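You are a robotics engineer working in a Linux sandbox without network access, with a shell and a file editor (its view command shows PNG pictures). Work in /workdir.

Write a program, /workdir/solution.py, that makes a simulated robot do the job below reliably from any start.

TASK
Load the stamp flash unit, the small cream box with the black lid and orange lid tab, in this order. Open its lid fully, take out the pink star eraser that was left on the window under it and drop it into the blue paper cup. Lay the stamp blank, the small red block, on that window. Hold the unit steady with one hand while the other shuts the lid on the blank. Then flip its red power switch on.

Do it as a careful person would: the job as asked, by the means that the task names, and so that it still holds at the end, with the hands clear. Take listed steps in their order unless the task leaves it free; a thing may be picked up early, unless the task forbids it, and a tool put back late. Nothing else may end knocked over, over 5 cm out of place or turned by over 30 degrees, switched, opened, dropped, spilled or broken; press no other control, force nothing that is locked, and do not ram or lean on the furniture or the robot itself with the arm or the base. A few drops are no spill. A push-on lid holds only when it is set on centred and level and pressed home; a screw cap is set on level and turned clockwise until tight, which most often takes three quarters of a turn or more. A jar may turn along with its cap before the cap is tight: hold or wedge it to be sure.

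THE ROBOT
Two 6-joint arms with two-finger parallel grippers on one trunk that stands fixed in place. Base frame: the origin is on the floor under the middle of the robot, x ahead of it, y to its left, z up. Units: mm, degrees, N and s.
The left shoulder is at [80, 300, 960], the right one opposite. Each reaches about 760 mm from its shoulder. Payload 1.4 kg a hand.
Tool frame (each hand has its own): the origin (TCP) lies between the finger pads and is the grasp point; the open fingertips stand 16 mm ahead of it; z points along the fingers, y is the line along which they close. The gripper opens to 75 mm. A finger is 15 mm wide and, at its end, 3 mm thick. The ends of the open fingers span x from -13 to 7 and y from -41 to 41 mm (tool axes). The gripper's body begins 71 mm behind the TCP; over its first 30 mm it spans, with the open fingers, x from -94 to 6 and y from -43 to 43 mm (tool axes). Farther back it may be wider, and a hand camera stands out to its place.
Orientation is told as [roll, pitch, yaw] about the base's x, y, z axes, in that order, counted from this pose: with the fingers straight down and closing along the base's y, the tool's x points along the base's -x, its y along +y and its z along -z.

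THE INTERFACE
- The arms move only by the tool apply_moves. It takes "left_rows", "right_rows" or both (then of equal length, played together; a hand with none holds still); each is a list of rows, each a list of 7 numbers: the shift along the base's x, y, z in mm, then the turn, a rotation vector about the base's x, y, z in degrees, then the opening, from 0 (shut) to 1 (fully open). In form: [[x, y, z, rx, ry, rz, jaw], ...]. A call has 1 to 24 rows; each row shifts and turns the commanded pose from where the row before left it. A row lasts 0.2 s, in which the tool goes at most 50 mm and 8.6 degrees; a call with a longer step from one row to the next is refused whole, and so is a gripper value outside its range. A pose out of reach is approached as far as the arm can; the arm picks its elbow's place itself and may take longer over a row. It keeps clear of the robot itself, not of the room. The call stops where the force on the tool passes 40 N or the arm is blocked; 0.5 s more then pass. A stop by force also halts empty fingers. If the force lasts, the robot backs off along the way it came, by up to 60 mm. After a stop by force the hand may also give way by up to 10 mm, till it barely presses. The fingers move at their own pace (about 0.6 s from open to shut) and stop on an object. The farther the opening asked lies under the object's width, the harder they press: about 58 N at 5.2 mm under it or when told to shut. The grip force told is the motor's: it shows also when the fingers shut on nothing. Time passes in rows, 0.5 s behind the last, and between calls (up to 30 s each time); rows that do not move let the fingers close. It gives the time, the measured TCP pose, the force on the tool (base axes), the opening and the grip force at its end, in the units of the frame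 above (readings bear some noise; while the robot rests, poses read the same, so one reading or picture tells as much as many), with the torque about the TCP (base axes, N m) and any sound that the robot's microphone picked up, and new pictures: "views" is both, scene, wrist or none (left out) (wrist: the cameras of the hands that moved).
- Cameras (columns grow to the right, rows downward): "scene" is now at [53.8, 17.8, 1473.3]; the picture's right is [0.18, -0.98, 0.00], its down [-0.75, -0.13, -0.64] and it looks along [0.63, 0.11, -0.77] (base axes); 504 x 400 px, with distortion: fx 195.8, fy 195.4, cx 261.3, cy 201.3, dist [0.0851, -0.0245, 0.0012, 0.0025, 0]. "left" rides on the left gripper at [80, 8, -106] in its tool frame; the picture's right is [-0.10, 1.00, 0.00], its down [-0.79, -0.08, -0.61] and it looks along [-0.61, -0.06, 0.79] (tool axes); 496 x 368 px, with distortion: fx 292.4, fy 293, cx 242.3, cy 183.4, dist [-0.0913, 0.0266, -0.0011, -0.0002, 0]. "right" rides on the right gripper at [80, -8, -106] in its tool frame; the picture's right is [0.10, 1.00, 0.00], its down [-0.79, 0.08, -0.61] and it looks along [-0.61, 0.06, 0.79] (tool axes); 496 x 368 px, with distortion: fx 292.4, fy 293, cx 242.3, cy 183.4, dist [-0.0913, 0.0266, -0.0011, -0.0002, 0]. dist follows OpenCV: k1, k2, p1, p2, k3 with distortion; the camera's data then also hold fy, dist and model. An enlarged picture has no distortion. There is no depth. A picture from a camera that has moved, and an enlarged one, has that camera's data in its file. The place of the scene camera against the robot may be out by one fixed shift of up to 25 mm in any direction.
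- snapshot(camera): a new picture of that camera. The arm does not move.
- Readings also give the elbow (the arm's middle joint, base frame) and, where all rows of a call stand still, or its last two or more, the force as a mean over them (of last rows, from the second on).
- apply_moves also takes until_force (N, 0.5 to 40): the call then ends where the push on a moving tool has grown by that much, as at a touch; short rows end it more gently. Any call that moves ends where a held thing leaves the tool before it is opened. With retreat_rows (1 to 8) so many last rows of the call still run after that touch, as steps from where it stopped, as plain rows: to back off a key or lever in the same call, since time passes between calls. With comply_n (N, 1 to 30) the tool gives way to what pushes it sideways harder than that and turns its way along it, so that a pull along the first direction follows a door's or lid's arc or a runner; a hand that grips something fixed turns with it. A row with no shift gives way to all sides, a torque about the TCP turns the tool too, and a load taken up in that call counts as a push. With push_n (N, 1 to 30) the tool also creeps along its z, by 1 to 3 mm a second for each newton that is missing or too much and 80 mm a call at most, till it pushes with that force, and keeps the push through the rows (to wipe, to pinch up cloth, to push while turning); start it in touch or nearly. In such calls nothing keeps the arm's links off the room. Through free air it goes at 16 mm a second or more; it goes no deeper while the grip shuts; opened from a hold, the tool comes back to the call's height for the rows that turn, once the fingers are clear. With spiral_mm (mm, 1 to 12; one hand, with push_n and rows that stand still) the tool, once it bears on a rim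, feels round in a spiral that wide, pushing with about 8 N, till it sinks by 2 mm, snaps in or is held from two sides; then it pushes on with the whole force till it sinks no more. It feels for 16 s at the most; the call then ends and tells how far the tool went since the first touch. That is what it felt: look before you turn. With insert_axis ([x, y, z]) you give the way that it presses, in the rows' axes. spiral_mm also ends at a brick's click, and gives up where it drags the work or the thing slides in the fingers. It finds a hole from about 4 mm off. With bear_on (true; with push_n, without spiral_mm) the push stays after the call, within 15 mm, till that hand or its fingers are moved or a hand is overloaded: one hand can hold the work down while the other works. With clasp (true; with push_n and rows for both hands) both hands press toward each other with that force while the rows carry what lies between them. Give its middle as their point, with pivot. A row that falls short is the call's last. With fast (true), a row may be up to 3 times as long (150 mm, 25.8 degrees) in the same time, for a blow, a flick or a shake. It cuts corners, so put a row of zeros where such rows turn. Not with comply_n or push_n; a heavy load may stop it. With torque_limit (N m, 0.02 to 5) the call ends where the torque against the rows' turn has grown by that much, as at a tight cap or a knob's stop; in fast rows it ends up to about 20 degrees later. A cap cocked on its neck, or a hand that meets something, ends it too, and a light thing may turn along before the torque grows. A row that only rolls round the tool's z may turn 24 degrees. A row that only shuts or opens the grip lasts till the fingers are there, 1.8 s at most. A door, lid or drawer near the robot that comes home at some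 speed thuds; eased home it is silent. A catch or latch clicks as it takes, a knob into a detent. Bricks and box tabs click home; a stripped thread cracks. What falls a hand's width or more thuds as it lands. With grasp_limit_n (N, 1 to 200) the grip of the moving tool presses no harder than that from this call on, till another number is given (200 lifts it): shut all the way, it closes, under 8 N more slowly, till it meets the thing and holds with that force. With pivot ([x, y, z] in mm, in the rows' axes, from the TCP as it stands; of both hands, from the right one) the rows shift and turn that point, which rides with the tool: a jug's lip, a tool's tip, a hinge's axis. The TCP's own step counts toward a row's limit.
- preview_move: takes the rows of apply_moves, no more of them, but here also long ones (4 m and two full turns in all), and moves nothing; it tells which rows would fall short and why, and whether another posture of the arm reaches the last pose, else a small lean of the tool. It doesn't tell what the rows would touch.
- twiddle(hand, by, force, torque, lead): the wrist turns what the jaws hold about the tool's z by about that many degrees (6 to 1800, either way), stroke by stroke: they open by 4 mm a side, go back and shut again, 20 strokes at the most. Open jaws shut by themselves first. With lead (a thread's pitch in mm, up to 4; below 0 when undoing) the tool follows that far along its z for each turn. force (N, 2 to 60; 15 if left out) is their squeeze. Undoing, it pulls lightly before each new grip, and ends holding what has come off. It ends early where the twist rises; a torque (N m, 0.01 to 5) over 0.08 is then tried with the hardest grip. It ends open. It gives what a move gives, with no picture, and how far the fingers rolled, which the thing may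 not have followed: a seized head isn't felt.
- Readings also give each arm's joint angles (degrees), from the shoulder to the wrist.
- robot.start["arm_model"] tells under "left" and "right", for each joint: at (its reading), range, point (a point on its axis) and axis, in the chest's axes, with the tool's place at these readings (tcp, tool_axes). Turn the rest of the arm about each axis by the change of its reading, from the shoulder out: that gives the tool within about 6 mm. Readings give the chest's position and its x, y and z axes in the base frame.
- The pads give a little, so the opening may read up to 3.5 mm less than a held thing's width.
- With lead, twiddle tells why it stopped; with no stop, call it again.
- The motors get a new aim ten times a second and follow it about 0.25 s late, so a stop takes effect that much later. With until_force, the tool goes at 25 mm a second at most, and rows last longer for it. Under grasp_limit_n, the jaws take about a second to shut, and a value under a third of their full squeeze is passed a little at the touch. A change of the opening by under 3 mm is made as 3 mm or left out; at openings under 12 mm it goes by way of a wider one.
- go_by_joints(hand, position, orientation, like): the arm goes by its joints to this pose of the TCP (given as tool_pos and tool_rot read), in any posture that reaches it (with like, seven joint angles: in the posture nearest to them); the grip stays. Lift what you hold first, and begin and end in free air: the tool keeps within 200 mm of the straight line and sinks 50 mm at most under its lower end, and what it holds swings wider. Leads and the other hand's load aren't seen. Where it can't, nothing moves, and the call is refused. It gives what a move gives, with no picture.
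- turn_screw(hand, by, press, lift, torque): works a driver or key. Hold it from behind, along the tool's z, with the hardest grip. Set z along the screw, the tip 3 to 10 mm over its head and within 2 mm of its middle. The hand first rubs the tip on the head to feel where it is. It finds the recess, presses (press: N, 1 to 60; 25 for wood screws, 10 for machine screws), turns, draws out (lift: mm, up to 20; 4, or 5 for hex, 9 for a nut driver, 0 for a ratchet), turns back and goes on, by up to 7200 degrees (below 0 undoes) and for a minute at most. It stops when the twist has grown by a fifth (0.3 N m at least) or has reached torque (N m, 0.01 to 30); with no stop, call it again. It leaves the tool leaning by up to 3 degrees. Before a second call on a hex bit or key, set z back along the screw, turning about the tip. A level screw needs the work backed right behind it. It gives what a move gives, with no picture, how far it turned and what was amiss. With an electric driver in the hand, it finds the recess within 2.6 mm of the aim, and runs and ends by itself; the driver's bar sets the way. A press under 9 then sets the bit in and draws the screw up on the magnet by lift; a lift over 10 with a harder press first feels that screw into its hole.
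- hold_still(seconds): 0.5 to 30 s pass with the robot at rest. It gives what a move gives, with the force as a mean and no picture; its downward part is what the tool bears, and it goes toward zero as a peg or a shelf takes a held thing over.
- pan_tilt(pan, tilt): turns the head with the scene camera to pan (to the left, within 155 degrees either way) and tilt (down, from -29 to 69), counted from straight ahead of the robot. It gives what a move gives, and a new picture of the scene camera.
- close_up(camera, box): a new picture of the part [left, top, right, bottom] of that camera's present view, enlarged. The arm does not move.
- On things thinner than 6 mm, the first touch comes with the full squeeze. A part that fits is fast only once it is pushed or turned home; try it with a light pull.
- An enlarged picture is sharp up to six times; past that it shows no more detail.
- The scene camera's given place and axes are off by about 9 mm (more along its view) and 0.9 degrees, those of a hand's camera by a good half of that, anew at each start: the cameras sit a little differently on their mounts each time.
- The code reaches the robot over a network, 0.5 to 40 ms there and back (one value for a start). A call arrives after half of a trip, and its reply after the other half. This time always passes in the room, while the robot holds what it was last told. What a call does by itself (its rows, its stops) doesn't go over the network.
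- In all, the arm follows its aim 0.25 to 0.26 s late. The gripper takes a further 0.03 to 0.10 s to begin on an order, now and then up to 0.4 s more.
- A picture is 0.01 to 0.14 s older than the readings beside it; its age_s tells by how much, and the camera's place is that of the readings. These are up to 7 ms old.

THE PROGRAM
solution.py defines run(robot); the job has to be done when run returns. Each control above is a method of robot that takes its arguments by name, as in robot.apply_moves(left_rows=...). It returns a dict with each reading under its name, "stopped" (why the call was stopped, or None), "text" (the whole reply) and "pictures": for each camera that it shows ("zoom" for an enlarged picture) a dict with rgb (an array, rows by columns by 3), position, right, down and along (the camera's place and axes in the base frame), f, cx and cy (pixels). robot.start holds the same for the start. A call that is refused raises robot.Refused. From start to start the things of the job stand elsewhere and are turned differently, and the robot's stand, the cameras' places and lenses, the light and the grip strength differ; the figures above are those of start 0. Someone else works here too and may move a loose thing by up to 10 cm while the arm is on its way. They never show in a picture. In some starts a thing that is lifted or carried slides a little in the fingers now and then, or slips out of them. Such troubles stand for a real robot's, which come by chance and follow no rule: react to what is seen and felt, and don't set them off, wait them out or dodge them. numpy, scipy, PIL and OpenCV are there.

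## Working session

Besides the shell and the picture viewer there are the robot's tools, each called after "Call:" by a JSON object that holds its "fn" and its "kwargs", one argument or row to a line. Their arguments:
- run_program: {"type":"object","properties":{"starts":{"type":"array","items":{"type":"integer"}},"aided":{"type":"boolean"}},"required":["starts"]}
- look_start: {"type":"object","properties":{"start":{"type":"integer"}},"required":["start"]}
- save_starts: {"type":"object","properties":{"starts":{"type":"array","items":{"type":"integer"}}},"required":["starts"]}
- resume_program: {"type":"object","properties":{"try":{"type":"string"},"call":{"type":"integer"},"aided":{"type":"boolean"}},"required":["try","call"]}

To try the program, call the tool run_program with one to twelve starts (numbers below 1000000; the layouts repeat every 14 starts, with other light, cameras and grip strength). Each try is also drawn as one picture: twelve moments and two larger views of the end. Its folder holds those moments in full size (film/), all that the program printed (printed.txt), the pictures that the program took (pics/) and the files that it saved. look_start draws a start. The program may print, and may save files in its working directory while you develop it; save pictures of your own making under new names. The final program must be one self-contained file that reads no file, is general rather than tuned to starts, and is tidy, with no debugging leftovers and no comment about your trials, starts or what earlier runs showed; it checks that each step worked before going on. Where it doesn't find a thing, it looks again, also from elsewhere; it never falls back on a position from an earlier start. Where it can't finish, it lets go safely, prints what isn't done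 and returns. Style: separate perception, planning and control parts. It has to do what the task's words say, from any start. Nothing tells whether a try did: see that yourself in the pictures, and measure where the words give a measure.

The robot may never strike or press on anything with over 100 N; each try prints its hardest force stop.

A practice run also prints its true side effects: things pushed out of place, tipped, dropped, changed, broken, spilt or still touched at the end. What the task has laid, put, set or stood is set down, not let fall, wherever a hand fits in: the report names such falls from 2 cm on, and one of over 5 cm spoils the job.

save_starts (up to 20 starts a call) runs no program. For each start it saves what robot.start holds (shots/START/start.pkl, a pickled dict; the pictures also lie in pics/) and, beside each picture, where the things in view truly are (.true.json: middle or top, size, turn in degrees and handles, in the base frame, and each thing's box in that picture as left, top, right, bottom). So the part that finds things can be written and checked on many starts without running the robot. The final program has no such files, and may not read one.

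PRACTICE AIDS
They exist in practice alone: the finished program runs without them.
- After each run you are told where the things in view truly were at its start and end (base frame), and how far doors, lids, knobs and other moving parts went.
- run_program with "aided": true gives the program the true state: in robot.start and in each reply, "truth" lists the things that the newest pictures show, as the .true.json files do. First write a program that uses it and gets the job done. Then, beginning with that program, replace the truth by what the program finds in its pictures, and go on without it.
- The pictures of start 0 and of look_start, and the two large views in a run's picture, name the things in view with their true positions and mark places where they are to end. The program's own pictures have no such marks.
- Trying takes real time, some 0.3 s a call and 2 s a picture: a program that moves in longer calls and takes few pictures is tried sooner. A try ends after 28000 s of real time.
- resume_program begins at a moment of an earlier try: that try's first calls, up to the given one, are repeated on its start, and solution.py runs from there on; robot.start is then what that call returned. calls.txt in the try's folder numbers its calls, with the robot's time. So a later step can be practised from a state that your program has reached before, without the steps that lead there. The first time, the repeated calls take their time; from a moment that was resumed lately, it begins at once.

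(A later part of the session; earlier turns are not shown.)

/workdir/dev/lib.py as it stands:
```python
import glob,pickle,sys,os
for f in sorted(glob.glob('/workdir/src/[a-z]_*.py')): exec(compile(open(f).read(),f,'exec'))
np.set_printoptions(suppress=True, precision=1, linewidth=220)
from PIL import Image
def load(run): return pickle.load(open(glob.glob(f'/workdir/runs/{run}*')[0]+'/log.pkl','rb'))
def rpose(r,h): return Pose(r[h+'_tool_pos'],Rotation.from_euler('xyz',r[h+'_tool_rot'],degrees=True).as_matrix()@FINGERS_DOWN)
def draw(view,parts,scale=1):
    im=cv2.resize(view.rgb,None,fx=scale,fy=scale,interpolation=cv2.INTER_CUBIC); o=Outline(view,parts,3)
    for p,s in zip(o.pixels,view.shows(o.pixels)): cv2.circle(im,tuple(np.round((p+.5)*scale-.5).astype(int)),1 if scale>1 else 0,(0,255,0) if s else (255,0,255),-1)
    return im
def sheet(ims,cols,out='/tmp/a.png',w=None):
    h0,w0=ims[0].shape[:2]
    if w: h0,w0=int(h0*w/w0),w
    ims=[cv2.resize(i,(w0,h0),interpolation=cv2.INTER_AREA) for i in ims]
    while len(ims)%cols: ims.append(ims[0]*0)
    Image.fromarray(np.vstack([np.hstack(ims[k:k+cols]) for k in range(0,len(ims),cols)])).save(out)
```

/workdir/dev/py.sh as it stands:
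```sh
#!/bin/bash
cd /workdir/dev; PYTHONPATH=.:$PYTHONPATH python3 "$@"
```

View /tmp/a.png

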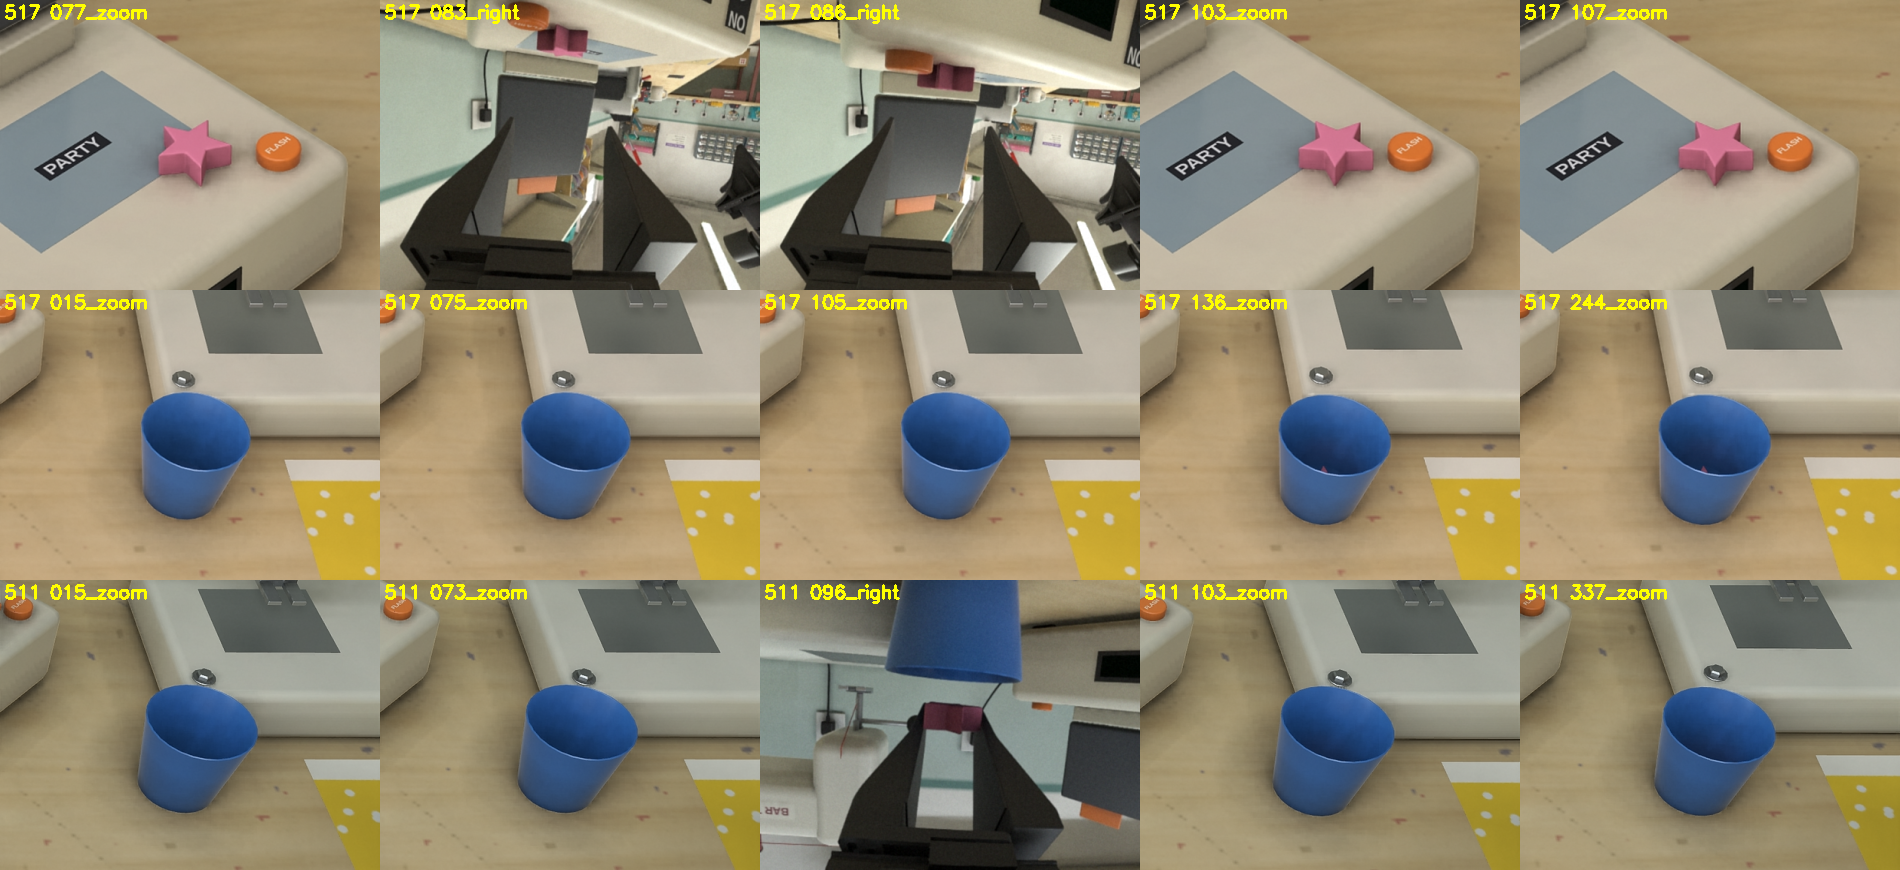

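```bash
cd /workdir; cat > /tmp/x.py <<'E'
from lib import *
import json
for r in ['034_start511','034_start517','034_start513','034_start514']:
    print(r)
    for f in sorted(glob.glob(f'/workdir/runs/{r}/pics/*_scene.png')):
        im=np.array(Image.open(f).convert('RGB')).astype(float)
        m=((im[...,2]>1.7*im[...,0])&(im[...,2]>1.15*im[...,1])&(im[...,2]>45)).astype(np.uint8)
        n,lab,st,c=cv2.connectedComponentsWithStats(m)
        k=1+np.argmax(st[1:,4]); print('  ',os.path.basename(f),st[k],np.round(c[k],2).tolist())
E
dev/py.sh /tmp/x.py; cat src/g_planning.py
```

```text
034_start511
   000_scene.png [334 222  27  30 589] [345.12, 235.15]
   011_scene.png [343 198  27  30 599] [354.24, 211.6]
   012_scene.png [343 198  27  30 600] [354.27, 211.6]
   014_scene.png [343 198  27  30 599] [354.24, 211.6]
   016_scene.png [343 198  27  30 599] [354.24, 211.6]
   072_scene.png [343 198  27  30 599] [354.24, 211.6]
   074_scene.png [343 198  27  30 601] [354.28, 211.58]
   102_scene.png [343 198  27  30 601] [354.26, 211.6]
   113_scene.png [343 198  27  30 601] [354.26, 211.59]
   144_scene.png [343 198  27  30 600] [354.25, 211.58]
   166_scene.png [ 35 278   1   1   1] [35.0, 278.0]
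   243_scene.png [343 198  27  30 600] [354.25, 211.58]
   272_scene.png [344 200  28  30 612] [355.64, 213.31]
   292_scene.png [ 35 278   2   1   2] [35.5, 278.0]
   336_scene.png [344 200  28  30 613] [355.7, 213.34]
034_start517
   000_scene.png [451 231  52  24 599] [475.96, 242.32]
   011_scene.png [299 210  22  24 368] [308.45, 220.37]
   012_scene.png [299 210  22  24 370] [308.51, 220.35]
   014_scene.png [299 210  22  24 369] [308.53, 220.36]
   016_scene.png [299 210  22  24 369] [308.53, 220.36]
   074_scene.png [299 210  22  24 368] [308.47, 220.33]
   076_scene.png [299 210  22  24 368] [308.47, 220.33]
   102_scene.png [299 210  22  24 366] [308.51, 220.27]
   104_scene.png [299 210  22  24 366] [308.54, 220.3]
   106_scene.png [299 210  22  24 365] [308.52, 220.3]
   135_scene.png [300 211  21  25 370] [308.84, 221.53]
   146_scene.png [300 211  21  25 369] [308.83, 221.45]
   176_scene.png [300 211  21  25 371] [308.84, 221.5]
   197_scene.png [481 225  23  24 264] [494.76, 232.97]
   243_scene.png [300 211  21  25 371] [308.82, 221.52]
034_start513
   000_scene.png [315 223  24  28 505] [325.28, 235.2]
   011_scene.png [314 214  25  28 493] [324.54, 226.31]
   012_scene.png [314 214  25  28 496] [324.6, 226.31]
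   014_scene.png [314 214  25  28 494] [324.59, 226.31]
   016_scene.png [314 214  25  28 493] [324.56, 226.29]
   071_scene.png [314 214  25  28 493] [324.62, 226.26]
   073_scene.png [314 214  25  28 497] [324.54, 226.33]
   108_scene.png [314 214  25  28 495] [324.54, 226.28]
   119_scene.png [314 214  25  28 494] [324.49, 226.33]
   150_scene.png [314 214  25  28 494] [324.49, 226.32]
   173_scene.png [321 214  13   6  54] [326.52, 216.54]
   259_scene.png [314 214  25  28 493] [324.48, 226.29]
   287_scene.png [314 214  25  28 492] [324.54, 226.27]
   308_scene.png [321 214  13   6  47] [326.77, 216.38]
   353_scene.png [314 214  25  28 490] [324.49, 226.25]
034_start514
   000_scene.png [335 208  26  29 547] [345.84, 220.63]
   011_scene.png [332 225  27  29 545] [343.61, 238.04]
   012_scene.png [333 225  26  29 545] [343.61, 238.08]
   014_scene.png [332 225  26  29 545] [343.59, 238.1]
   016_scene.png [332 225  27  29 545] [343.61, 238.07]
   073_scene.png [333 225  26  29 550] [343.66, 238.09]
   075_scene.png [332 225  27  29 549] [343.59, 238.09]
   106_scene.png [333 225  26  29 522] [343.74, 237.92]
   110_scene.png [333 225  25  29 523] [343.76, 237.93]
   140_scene.png [333 225  26  29 523] [343.77, 237.93]


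# ======================================================================================================
# Planning: poses and routes for the hands
# ======================================================================================================

FULL_GAP = 75.0
FINGERTIP = np.array([6.5, 0.0, 16.0])
FORK_RADIUS, FORK_DEPTH, FORK_GAP = 110.0, 17.0, 25.0  # the fingers on the lid: from its hinge, from its edge, apart
ROUTE_DEMANDS = ((28, 0.4), (28, 0.12), (28, 0), (20, 0), (12, 0), (5, 0))  # room; its growth from a narrow end
SUPPORTS = ("bench", "body", "window")
Grasp = namedtuple("Grasp", "hand pose width opening release pitch")


@functools.cache
def hand_points(side, gap):
    """Points on the hull of the fingers, the gripper's body, the wrist and the camera (tool frame)."""
    def line(*corners):
        corners = np.array(corners, float)
        return np.vstack([np.linspace(a, b, int(norm(b - a) / 10) + 2) for a, b in zip(corners, corners[1:])])

    def block(low, high):
        grid = np.stack(np.meshgrid(*(np.linspace(a, b, int((b - a) / 22) + 2) for a, b in zip(low, high))), -1)
        return grid[(np.isclose(grid, low) | np.isclose(grid, high)).any(-1)]

    finger = np.vstack([line((6.5, 24, -72), (6.5, 24, -52), (6.5, 6.5, -10.5), (6.5, 2, 16), (-8.4, 2, 13),
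                             (-60, 0, -42), (-70, 0, -72)), line((6.5, 0, 16), (6.5, 0, -72)),
                        line((-8.4, 2, 13), (-60, 17, -45), (-70, 19, -72)),
                        line((6.5, 24, -52), (-60, 17, -45))]) + Y * gap / 2
    camera = np.array([88, 9 * SIDES[side], -117])
    return np.vstack([finger, finger * [1, -1, 1], block((-94, -43, -101), (6, 43, -71)),
                      block((-80, -36, -210), (-8, 36, -123)), block(camera - 14, camera + 14),
                      line((6, 0, -125), camera - Z * 8)])


class Sweep:
    """The room that a moving hand takes up, with a margin."""

    name = "hand"

    def __init__(self, points, margin):
        self.tree, self.margin = cKDTree(points), margin

    def distance(self, points):
        return self.tree.query(points)[0] - self.margin


def clearance(points, pose, obstacles, touching=()):
    """The least distance to the obstacles. The fingers' ends may come near the parts named in touching."""
    placed, behind = pose.at(points), points[:, 2] < -45
    return min((part.distance(placed[behind] if part.name in touching else placed).min() for part in obstacles),
               default=1000.0)


def effort(hand, pose, points, obstacles, touching=()):
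    """How awkward a pose is, from the arm's stretch and the room round the hand; infinite if impossible."""
    room = clearance(points, pose, obstacles, touching)
    joints = hand.joints_for(pose, margin=4) if room > 1 else None
    if joints is None:
        return np.inf
    return max(0, 48 - joints[2]) ** 2 / 25 + max(0, 16 - room) ** 2 / 8


def cheapest(options, what):
    """The choice with the least cost among pairs of a cost and a choice."""
    cost, choice = min(options, key=lambda option: option[0], default=(np.inf, None))
    if not np.isfinite(cost):
        raise Trouble(f"found no way to {what}")
    return choice


def nearest_hand(hands, point):
    return min(hands, key=lambda hand: norm(hand.arm.points[0] - point))


def tilt_of(pose):
    return np.degrees(np.arccos(-pose.R[2, 2]))


def tip_pose(point, azimuth, tilt):
    """The tool pose that puts the fingers' lowest corner at the point."""
    R = pointing(azimuth, tilt)
    return Pose(point - R @ FINGERTIP, R)


def grip_pose(point, azimuth, tilt):
    """The tool pose whose pads are centred just above the point."""
    return tip_pose(point + turn(Z * azimuth) @ X * np.clip(0.3 * (tilt - 36), -5, 12), azimuth, tilt)


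def hover(pose, height=60.0):
    """The pose from which the hand comes down and forward to this one."""
    return pose.moved(Z * height - 0.55 * height * pose.R[:, 2] * [1, 1, 0])


def plan_route(hand, goal, points, obstacles):
    """Motor angles to the goal; the arm is raised at the shoulder as far as it takes to pass the obstacles."""
    start, end = hand.aim, hand.joints_for(goal, margin=0)
    if end is None:
        raise Trouble(f"the {hand.side} hand cannot reach {np.round(goal.p)}")

    def room(pose):
        return clearance(points, pose, obstacles)

    def free(joints, margin, slope):
        pose = hand.pose_at(joints)
        return room(pose) > min(margin, *(at_end - 2 + slope * norm(pose.p - place) for place, at_end in ends))

    ends, up = [(pose.p, room(pose)) for pose in (hand.pose_at(start), goal)], -np.eye(6)[1]
    lifts = sorted(itertools.product((0, 2.5, 5, 8, 12, 17, 23), repeat=2), key=sum)
    for demand, (first, last) in itertools.product(ROUTE_DEMANDS, lifts):
        route = [start, start + up * first, end + up * last, end]
        if all(free(joints, *demand) for a, b in zip(route, route[1:])
               for joints in np.linspace(a, b, int(np.abs(b - a).max() / 2) + 2)):
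            return route[1:]
    raise Trouble(f"found no free way for the {hand.side} hand")


def plan_outlook(hand, bench):
    """A pose well clear of the unit from which the hand's camera sees it."""
    azimuth, points = hand.arm.azimuth(bench.unit.p), hand_points(hand.side, FULL_GAP)
    spot = bench.unit.p + turn(Z * azimuth) @ [-165, 0, 175]
    poses = ((tilt, Pose(spot, pointing(azimuth, tilt))) for tilt in range(35, 71, 5))
    return cheapest(((effort(hand, pose, points, bench.obstacles()) + tilt / 2, pose) for tilt, pose in poses),
                    "look at the unit")


def plan_peek(hand, bench, target, *elevations):
    """A pose from which the hand's camera looks down on the target, at the first of these angles that suits."""
    azimuth, points, options = hand.arm.azimuth(target), hand_points(hand.side, FULL_GAP), []
    for elevation in elevations:
        eye = target + turn(Z * azimuth) @ turn(Y * elevation) @ [-270, 0, 0]
        for tilt, roll in itertools.product(range(10, 71, 5), range(-135, 136, 15)):
            R = pointing(azimuth, tilt) @ turn(Z * roll)
            pose = Pose(eye - R @ hand.mount.p, R)
            right, down, along = (pose @ hand.mount).local(target)
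            if abs(right) < 0.65 * along and -0.5 * along < down < -0.1 * along:
                off_centre = np.hypot(right, down + 0.25 * along) / along
                options.append((effort(hand, pose, points, bench.obstacles()) + abs(roll) / 30 + 4 * off_centre, pose))
        if any(cost < 15 for cost, _ in options):
            break
    return cheapest(options, "get a view")


def plan_fork(hands, bench):
    """The hand that swings the lid, and which side edge of the lid (-1 or 1) it takes between its fingers."""
    def cost(hand, edge):
        points = hand_points(hand.side, FORK_GAP)
        return sum(effort(hand, fork_pose(hand, bench.unit, edge, angle, depth), points, bench.obstacles()[:1])
                   for angle in (0, 50, LID_OPEN + 5) for depth in (-45, FORK_DEPTH))

    return cheapest(((cost(hand, edge), (hand, edge)) for hand in hands for edge in (-1, 1)), "reach the lid")


def fork_pose(hand, unit, edge, angle, depth):
    """The fingers astride a side edge of the lid, dipping a little so that the lower one clears the body.

    At the end of the arm's reach they go less deep.
    """
    lid = lid_frame(unit, angle)
    point = lid.at((edge * (LID_HALF_WIDTH - depth + 8), -FORK_RADIUS, 1.5))
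    R = lid.R @ np.array([Y, -edge * Z, -edge * X]).T
    swerve = np.clip(wrap(hand.arm.azimuth(point) - heading(R[:, 2])), -12, 12) * np.sin(np.radians(angle))
    R = turn(Z * swerve) @ turn(-edge * unit.R[:, 1] * 12 * np.cos(np.radians(angle))) @ R
    poses = [Pose(point - R[:, 2] * back, R) for back in (8, 11, 14, 17)]
    return next((pose for pose in poses if hand.joints_for(pose, margin=5) is not None), poses[-1])


def loose_fork_gap(angle):
    """The opening that slips on and off the lid; when it is shut, the body leaves less room under it."""
    return 37.0 if angle < 15 else 46.0


def fork_angle(unit, pose):
    """The angle round the hinge at which the fingers' ends stand."""
    _, back, up = unit.local(pose.at(Z * 8)) - HINGE
    return np.degrees(np.arctan2(up, -back) - 1.5 / FORK_RADIUS)


def plan_hold(hand, bench, other, edge):
    """Where the shut fingers bear on the unit's top, clear of the swinging lid and of the other hand."""
    angles, fork = np.arange(-4, 70, 6), hand_points(other.side, loose_fork_gap(0))
    swept = [fork_pose(other, bench.unit, edge, a, d).at(fork) for a in angles for d in (-45, -15, FORK_DEPTH)]
    moving = [Sweep(np.vstack(swept), 8), *(part for angle in angles[1:8] for part in bench.fixture(angle)[1:3])]
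    points, options = hand_points(hand.side, 0), []
    for u, swerve, tilt in itertools.product(range(-64, -43, 4), range(-15, 46, 10), range(45, 76, 5)):
        spot = bench.unit.at((u, -74, UNIT_TOP))
        pose = tip_pose(spot, hand.arm.azimuth(spot) + swerve * -SIDES[hand.side], tilt)
        room = clearance(points, pose, moving)
        cost = effort(hand, pose, points, bench.obstacles(), SUPPORTS) if room > 2 else np.inf
        options.append((cost - min(room, 25) + (swerve / 25) ** 2 + tilt / 15, pose))
    return cheapest(options, "hold the unit")


def plan_flip(hands, bench):
    """The hand, and its pose with one open finger under the lever and the other above the unit's top."""
    spot, options = bench.unit.at(SWITCH + [0, -18, -24]), []
    obstacles = [part for part in bench.obstacles() if part.name not in ("lever", "plate", "display")]
    for hand, side, swerve, tilt in itertools.product(hands, (-1, 1), range(-30, 31, 6), (62, 65, 68, 71)):
        R = pointing(bench.unit.yaw + 90 + swerve, tilt) @ turn(Z * 90 * side)
        pose = Pose(spot - R @ [-1, -np.sign(R[2, 1]) * FULL_GAP / 2, 9], R)
        cost = sum(effort(hand, at, hand_points(hand.side, FULL_GAP), obstacles, ("body",))
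                   for at in (pose, drawn_back(pose, 35)))
        options.append((cost + (swerve / 10) ** 2 + ((tilt - 68) / 4) ** 2, (hand, pose)))
    return cheapest(options, "reach the switch")


def drawn_back(pose, distance):
    return pose.moved(-distance * pose.R[:, 2])


def grips(thing, cramped):
    """The headings from which a hand can take the thing, with the width between the jaws."""
    if thing.name == "eraser" and thing.upright:
        return [(thing.place.yaw + 90 + angle, 34.0) for angle in range(0, 360, 9 if cramped else 36)]
    extent = np.ptp(thing.rest.at(thing.corners()), axis=0)
    return [(thing.place.yaw + 90 * k, extent[1 - k % 2]) for k in range(4)]


def off_tipping(thing, azimuth):
    """How far the heading is off one from which raising the fingers rolls a fallen thing towards its foot."""
    _, across, up = thing.frame.R.T
    if thing.upright:
        return 0.0
    return wrap(azimuth - heading(up)) if abs(up[2]) < 0.5 else wrap(azimuth - heading(across), 180)


def open_gap(width, cramped=False):
    return min(width + (13 if cramped else 26), FULL_GAP)


def grasp_options(hand, bench, thing, target, pitch, cramped):
    """Grasps with their costs. Cramped ones open the jaws less, take the thing higher up and lie closer together."""
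    obstacles, tilts = bench.obstacles(but=thing), np.arange(10, 86, 2.5 if cramped else 5)
    spot = thing.place.p + Z * (2 if thing is bench.eraser and not cramped else 5)

    @functools.cache
    def arrival(swerve):
        poses = (grip_pose(target + Z * 6, hand.arm.azimuth(target) + swerve, tilt) for tilt in tilts)
        return np.array([effort(hand, pose, hand_points(hand.side, 60), obstacles, (*SUPPORTS, "cup"))
                         for pose in poses])

    for azimuth, width in grips(thing, cramped):
        swerve, off = wrap(azimuth - hand.arm.azimuth(spot)), off_tipping(thing, azimuth)
        if abs(swerve) > 62 or (pitch and abs(off) > 45) or np.isinf(arrival(0)).all():
            continue
        opening = open_gap(width, cramped)
        points = hand_points(hand.side, opening)
        for turned, tilt in itertools.product({0, round(np.clip(off, -45, 45))}, tilts):
            pose, change = grip_pose(spot, azimuth, tilt), np.abs(tilts - tilt - pitch)
            ends = arrival(turned) + np.where(change <= 30, (change / 9) ** 2, np.inf)
            cost = effort(hand, pose, points, obstacles, SUPPORTS) + ends.min()
            if np.isfinite(cost):
                repeats = sum(norm(old.p - pose.p) + 2 * norm(turn_between(old.R, pose.R)) < 25 for old in thing.tried)
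                cost += effort(hand, hover(pose), points, obstacles) / 2 + 8 * repeats
                cost += (swerve / 25) ** 2 + ((tilt - 40) / 15) ** 2 + width / 15 + abs(off - turned) / 6
                release = Pose(target, pointing(hand.arm.azimuth(target) + turned, tilts[ends.argmin()]))
                yield cost, Grasp(hand, pose, width, opening, release, pitch)


def plan_grasp(hands, bench, thing, target, pitch=0):
    """The hand and grasp that take the thing and let it go just above the target, tipped by about pitch.

    A fallen thing that is not tipped is turned on the way, so that it can be tipped next.
    """
    for cramped in (False, True):
        options = [option for hand in hands for option in grasp_options(hand, bench, thing, target, pitch, cramped)]
        if any(np.isfinite(cost) for cost, _ in options):
            break
    return cheapest(options, f"carry the {thing.name} there")


def release_pose(hand, release):
    """The tool pose, turned like release, at which the held thing is centred on that place and just touches it."""
    corners = hand.hold.at(hand.load.corners()) @ release.R.T
    return release.moved(-np.array([*corners[:, :2].mean(0), corners[:, 2].min()]))


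def drop_pose(hand, bench, tilt):
    """The lowest tool pose above the cup's rim that leaves the hand room, tilted about as wished."""
    points, obstacles, options = hand_points(hand.side, 60), bench.obstacles(but=hand.load), []
    for height, change in itertools.product(range(14, 55, 8), range(-10, 31, 5)):
        above = bench.cup.place.at(Z * (CUP_HEIGHT + height))
        pose = release_pose(hand, Pose(above, pointing(hand.arm.azimuth(above), tilt + change)))
        options.append((effort(hand, pose, points, obstacles) + height / 2 + (change / 9) ** 2, pose))
    return cheapest(options, "reach the cup")


def plan_carry(hands, bench, thing, target, stopover, pitch=0):
    """A grasp that brings the thing to the target or else to the stopover, if possible with the hand nearest that."""
    for choice in ((hands, bench, thing, target, pitch), ([nearest_hand(hands, stopover)], bench, thing, stopover)):
        with contextlib.suppress(Trouble):
            return plan_grasp(*choice)
    return plan_grasp(hands, bench, thing, stopover)Traceback (most recent call last):
  File "/tmp/x.py", line 9, in <module>
    k=1+np.argmax(st[1:,4]); print('  ',os.path.basename(f),st[k],np.round(c[k],2).tolist())
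        ~~~~~~~~~^^^^^^^^^^
    return _wrapfunc(a, 'argmax', axis=axis, out=out, **kwds)
    return bound(*args, **kwds)
ValueError: attempt to get argmax of an empty sequence
```

```bash
cd /workdir; cat src/h_control.py; grep -n "def obstacles" -A16 src/*.py; grep -n "CUP_" src/*.py | head -20
```

```text
# ======================================================================================================
# Control: the head and the hands
# ======================================================================================================

GRIP_FORCE = 30.0


class Rig:
    """The link to the robot. It keeps the newest readings and counts the clicks that were heard."""

    def __init__(self, robot):
        self.robot, self.state, self.clicks = robot, robot.start, 0

    def call(self, control, **arguments):
        try:
            reply = getattr(self.robot, control)(**arguments)
        except self.robot.Refused as refusal:
            raise Trouble(f"{control} was refused: {refusal}") from refusal
        if "left_tool_pos" in reply:
            self.state = reply
        self.clicks += "click" in str(reply.get("heard"))
        return reply


class Head:
    """The scene camera. error (a shift and a turn) corrects the pose that is given for it."""

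    AIMS = ((0.0, 45.0), (25.0, 38.0), (-25.0, 38.0), (0.0, 60.0))

    def __init__(self, rig):
        self.rig, self.error, self.aim, self.wide = rig, np.zeros(6), None, None

    def corrected(self, view):
        return view.seen_from(view.pose.moved(self.error[:3], self.error[3:]))

    def turn_to(self, aim):
        self.aim, self.wide = aim, View(self.rig.call("pan_tilt", pan=aim[0], tilt=aim[1])["pictures"]["scene"])

    def look(self):
        return self.corrected(View(self.rig.call("snapshot", camera="scene")["pictures"]["scene"]))

    def enlarge(self, point, radius):
        """An enlarged picture of what lies within the radius round the point."""
        wide = self.corrected(self.wide)
        half = np.clip(radius * wide.focal[0] / wide.pose.local(point)[2], 20, 180) * np.array([1, 0.8])
        middle = np.clip(wide.project(point), half, wide.size - half - 1)
        box = [int(edge) for edge in (*(middle - half), *(middle + half))]
        return self.corrected(View(self.rig.call("close_up", camera="scene", box=box)["pictures"]["zoom"]))

    def find_unit(self):
        """The shut unit's pose, or None. As the unit stands level on the bench, it also levels the camera."""
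        for guess in unit_guesses(self.look()):
            found = fit_shut_unit(self.enlarge(guess.at(Z * 60), 230), guess)
            if found:
                self.error = self.error + found[1]
                return found[0]
        return None

    def align(self, bench):
        """Corrects the camera's pose by the unit, after the head has turned."""
        self.error = self.error + fit_camera(self.enlarge(bench.unit.at(Z * 100), 270), bench)


class Hand:
    """One arm, moved in true poses. bias (six joint offsets and a shift) tells these from the readings.

    aim holds the motor angles at which the arm is meant to stand, command those that the robot was told.
    load is the thing in the fingers and hold its pose in the tool frame.
    """

    BIAS_SPREAD = np.array([1.0, 1.0, 1.5, 2.5, 2.5, 3.0, 16, 16, 10])
    BIAS_DRIFT = np.array([0.2, 0.15, 0.2, 0.3, 0.3, 0.4, 0.7, 0.7, 0.7])

    def __init__(self, rig, side):
        self.rig, self.side, self.arm = rig, side, Arm(rig.state, side)
        self.bias, self.covariance, self.last_fix = np.zeros(9), np.diag(self.BIAS_SPREAD ** 2), self.reading
        self.mount = self.reading.inverse() @ View(rig.state["pictures"][side]).pose
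        self.opening, self.parked = FULL_GAP, False
        self.load = self.hold = self.held_gap = self.taken_from = None
        self.anchor(np.zeros(6))

    def read(self, name):
        return np.array(self.rig.state[f"{self.side}_{name}"], float)

    @property
    def reading(self):
        turned = Rotation.from_euler("xyz", self.read("tool_rot"), degrees=True).as_matrix()
        return Pose(self.read("tool_pos"), turned @ FINGERS_DOWN)

    @property
    def joints(self):
        return self.arm.inverse(self.reading, self.read("joint angles")[Arm.JOINTS])[0]

    @property
    def gap(self):
        return float(self.read("finger_gap"))

    @property
    def pose(self):
        return self.pose_at(self.joints)

    def pose_at(self, joints, change=0.0):
        """The tool's true pose at these motor angles; change is added to the bias."""
        bias = self.bias + change
        return self.arm.forward(joints + bias[:6]).moved(bias[6:])

    def joints_for(self, goal, seed=None, margin=0.0):
        """The motor angles that bring the tool to the goal, or None."""
        seed = self.arm.seed(goal) if seed is None else seed + self.bias[:6]
        joints, miss = self.arm.inverse(goal.moved(-self.bias[6:]), seed)
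        joints = joints - self.bias[:6]
        inside = (joints > self.arm.limits[:, 0] + margin).all() and (joints < self.arm.limits[:, 1] - margin).all()
        return joints if miss < 1 and inside and joints[2] > 17 + margin else None

    def reach(self, goal):
        joints = self.joints_for(goal, self.aim)
        if joints is None:
            raise Trouble(f"the {self.side} hand cannot reach {np.round(goal.p)}")
        return joints

    def hull(self):
        """Points on the hand and on what it holds (tool frame)."""
        points = hand_points(self.side, max(self.gap, self.opening))
        return np.vstack([points, self.hold.at(self.load.corners())]) if self.load else points

    def load_middle(self):
        return (self.pose @ self.hold).at(self.load.corners()).mean(0)

    # ---- moving

    def anchor(self, sense):
        """Aims at where the arm stands. sense tells which way each joint moved last, and so how it trails."""
        self.aim, self.sense, self.trim = self.joints, sense, np.zeros(6)
        self.command = self.aim + self.lead()

    def lead(self):
        """How far the command stays ahead of the aim."""
        return Arm.FRICTION * self.sense + self.trim

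    def play(self, rows, **options):
        """Runs rows of shifts and turns; tells why they were cut short, if they were."""
        jaw, stop, self.parked = float(np.clip(self.opening / FULL_GAP, 0, 1)), None, False
        rows = [[*map(float, row), jaw] for row in rows]
        while rows and not stop:
            reply = self.rig.call("apply_moves", **{f"{self.side}_rows": rows[:24]}, **options)
            fell_short = next((key for key in reply if key.startswith(f"{self.side} hand")), None)
            stop, rows = reply["stopped"] or fell_short, rows[24:]
        if stop:
            self.rig.call("hold_still", seconds=0.8)
            self.anchor(np.zeros(6))
        if self.load and self.gap < 0.6 * self.held_gap:
            name, self.load.place, self.load = self.load.name, None, None
            raise Trouble(f"the {name} slipped out of the fingers")
        return stop

    def drive(self, commands, pace):
        """Takes the command through a list of motor angles, easing in and out, at up to pace mm a row."""
        commands = np.array([self.command, *commands])
        legs = [np.linspace(a, b, 6, endpoint=False) for a, b in zip(commands, commands[1:])]
        fine = np.vstack([*legs, commands[-1]])
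        poses = [self.arm.forward(joints) for joints in fine]
        way = np.cumsum([0] + [max(norm(b.p - a.p) / pace, norm(turn_between(a.R, b.R)) / min(6.5, pace / 2.5), 1e-6)
                               for a, b in zip(poses, poses[1:])])
        steps = np.arange(int(np.ceil(way[-1])) + 1)
        speeds = np.minimum(np.minimum(steps, steps[::-1]) + 0.5, 1)
        marks = np.r_[0, np.cumsum(speeds)] / speeds.sum() * way[-1]
        poses = [self.arm.forward(np.array([np.interp(mark, way, angles) for angles in fine.T])) for mark in marks]
        rows = [np.r_[b.p - a.p, turn_between(a.R, b.R)] for a, b in zip(poses, poses[1:])]
        self.command = commands[-1]
        return self.play(rows + [np.zeros(6)] * 2)

    def follow(self, route, pace):
        """Moves through a list of motor angles, with the command ahead by what friction holds each joint back."""
        commands = []
        for joints in route:
            self.sense = np.clip(self.sense + (joints - self.aim) / 0.15, -1, 1)
            commands += [self.aim + self.lead(), joints + self.lead()]
            self.aim = joints
        return self.drive(commands, pace)

    def expect_no(self, stop):
        if stop:
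            raise Trouble(f"the {self.side} hand was stopped: {stop}")

    def travel(self, goal, obstacles):
        self.trim = np.zeros(6)
        self.expect_no(self.follow(plan_route(self, goal, self.hull(), obstacles), 22.0 if self.load else 32.0))
        self.anchor(self.sense)

    def slide(self, goal, pace=9.0):
        """Moves on a straight line."""
        start = self.pose_at(self.aim)
        pieces = int(norm(goal.p - start.p) / 25) + 1
        return self.follow([self.reach(start.towards(goal, (k + 1) / pieces)) for k in range(pieces)], pace)

    def settle(self, goal, tolerance=1.2):
        """Slides to the goal and takes out what is left of the way (in free air).

        Friction makes a large joint jump when it turns back, so these only go on; the wrist does the rest.
        """
        self.expect_no(self.slide(goal))
        for _ in range(3):
            joints, miss = self.joints, goal.p - self.pose.p
            change = self.arm.correction(joints, miss, self.sense)
            if not tolerance < norm(miss) < 22 or norm(self.pose_at(joints + change).p - goal.p) > norm(miss) - 0.7:
                break
            self.trim = self.trim + change
            self.drive([self.aim + self.lead()], 9.0)
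        if norm(self.pose.p - goal.p) > tolerance + 8:
            self.trim = np.zeros(6)
            raise Trouble(f"the {self.side} hand did not get to its place")

    def push(self, pose, force, pace=12.0):
        """Commands the pose, and as much beyond it as makes the soft arm exert the force there."""
        self.aim, self.sense, self.trim = self.reach(pose), np.zeros(6), np.zeros(6)
        command = np.clip(self.aim + self.arm.give(self.aim, force), *(self.arm.limits + [1, -1]).T)
        command[2] = max(command[2], 18)
        return self.drive([command], pace)

    def set_gap(self, gap, force=GRIP_FORCE):
        self.opening = gap
        self.play([np.zeros(6)], grasp_limit_n=force)
        if abs(self.gap - gap) > 2:
            self.play([np.zeros(6)])

    def note_load(self, thing):
        """Notes that the fingers have shut on the thing, which centres it between them."""
        self.load, self.hold, self.held_gap = thing, self.pose.inverse() @ thing.frame, self.gap
        self.taken_from = Pose(thing.place.p, self.pose.R)
        self.hold.p[1] -= self.hold.at(thing.corners())[:, 1].mean()

    def let_go(self, gap):
        self.load = None
        self.set_gap(gap)

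    # ---- seeing

    def snapshot(self):
        return View(self.rig.call("snapshot", camera=self.side)["pictures"][self.side]).seen_from(self.mount)

    def look(self):
        """A picture of the hand's camera, posed in the tool frame, with the fingers masked."""
        view = self.snapshot()
        view.free = beside_hand(view, self.gap)
        return view

    def in_room(self, view):
        return view.seen_from(self.pose @ self.mount)

    def calibrate_mount(self):
        self.mount = fit_mount(self.snapshot(), self.gap)

    def doubt_bias(self):
        self.covariance = np.diag(self.BIAS_SPREAD ** 2)

    def fix(self, view, parts, spread, accept):
        """Fits the bias and the parameters of parts(x) to the picture. Gives the latter, or None if not accepted."""
        joints = self.joints

        def model(x):
            pose = self.pose_at(joints, x[:9])
            held = blinds(self.load.shape(pose @ self.hold)) if self.load else []
            return view.seen_from(pose @ self.mount), parts(x[9:]) + held

        moved, turned = norm(self.reading.p - self.last_fix.p), norm(turn_between(self.last_fix.R, self.reading.R))
        drift = self.BIAS_DRIFT * (1 + moved / 100 + turned / 50)
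        root = np.diag(np.r_[np.zeros(9), spread])
        root[:9, :9] = np.linalg.cholesky(self.covariance + np.diag(drift ** 2))
        fit = Fit(model, root, 60, 4.0)
        if not accept(fit):
            return None
        self.bias, self.covariance, self.last_fix = self.bias + fit.x[:9], fit.covariance[:9, :9], self.reading
        return fit.x[9:]
src/d_finding.py:62:    def obstacles(self, but=None):
src/d_finding.py-63-        top = Box("bench", Pose(self.unit.p), (-900, -1200, -60), (900, 1200, 0))
src/d_finding.py-64-        return [top, *self.fixture(), *self.loose(but)]
src/d_finding.py-65-
src/d_finding.py-66-    def level_under(self, point):
src/d_finding.py-67-        """The height of the surface under the point: the unit's top or the bench."""
src/d_finding.py-68-        body = self.fixture()[0]
src/d_finding.py-69-        return self.unit.p[2] + UNIT_TOP * (np.abs(self.unit.local(point)[:2]) < body.half[:2]).all()
src/d_finding.py-70-
src/d_finding.py-71-
src/d_finding.py-72-def spots(view, shade, height, size, count):
src/d_finding.py-73-    """Places on a level plane where a patch of that shade and size stands out, with their contrast."""
src/d_finding.py-74-    cell, found = 4.0, []
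src/d_finding.py-75-    grid = np.stack(np.meshgrid(*(np.arange(*span, cell) for span in WORK_AREA), [height]), -1)[:, :, 0]
src/d_finding.py-76-    plan, shown = view.sample(shade, grid), view.shows(view.project(grid))
src/d_finding.py-77-    contrast = (cv2.GaussianBlur(plan, (0, 0), size / 4 / cell) - cv2.GaussianBlur(plan, (0, 0), size / cell)) * shown
src/d_finding.py-78-    while len(found) < count and contrast.max() > 0.06:
src/b_shapes.py:154:CUP_RADIUS, CUP_HEIGHT = 37.4, 70.0
src/b_shapes.py:188:    return [Cone("cup", frame, np.zeros(3), CUP_HEIGHT, (28, CUP_RADIUS), "blue")]
src/d_finding.py:200:    grid = np.stack(np.meshgrid(np.arange(-40, 41), np.arange(-40, 41), [CUP_HEIGHT]), -1).reshape(-1, 3)
src/d_finding.py:201:    mouth = cup.place.at(grid[norm(grid[:, :2]) < CUP_RADIUS - 3])
src/g_planning.py:283:        above = bench.cup.place.at(Z * (CUP_HEIGHT + height))
src/i_job.py:303:        mouth, stopover = bench.cup.place.at(Z * (CUP_HEIGHT + 20)), bench.unit.at((-15, -55, UNIT_TOP))
```

```bash
cd /workdir; cat > /tmp/x.py <<'E'
from lib import *
L=[('034_start511',['246_right','249_right','252_right','261_right']),
('034_start517',['109_right','113_right','115_right','127_right']),
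('034_start513',['262_right','265_right','267_right','277_right'])]
ims=[]
for r,ps in L:
  for p in ps:
    im=np.array(Image.open(f'/workdir/runs/{r}/pics/{p}.png').convert('RGB'))
    im=cv2.resize(im,(420,312),interpolation=cv2.INTER_AREA)
    cv2.putText(im,r[-3:]+' '+p,(4,18),0,0.6,(255,255,0),2)
    ims.append(im)
sheet(ims,4)
E
dev/py.sh /tmp/x.py; ls runs/034_start511/film; cat runs/034_start511/pics/252_right.json
```

```text
00_0s.png
01_13s.png
02_50s.png
03_82s.png
04_111s.png
05_154s.png
06_230s.png
07_320s.png
08_412s.png
09_453s.png
10_530s.png
11_579s.png
{"position": [613.7, -224.2, 938.8], "right": [-0.8296, 0.5446, -0.1228], "down": [-0.3393, -0.3172, 0.8856], "along": [0.4433, 0.7763, 0.448], "f": 292.4, "cx": 242.3, "cy": 183.4, "fy": 293.0, "dist": [-0.0913, 0.0266, -0.0011, -0.0002, 0], "model": "radial", "age_s": 0.031}
```

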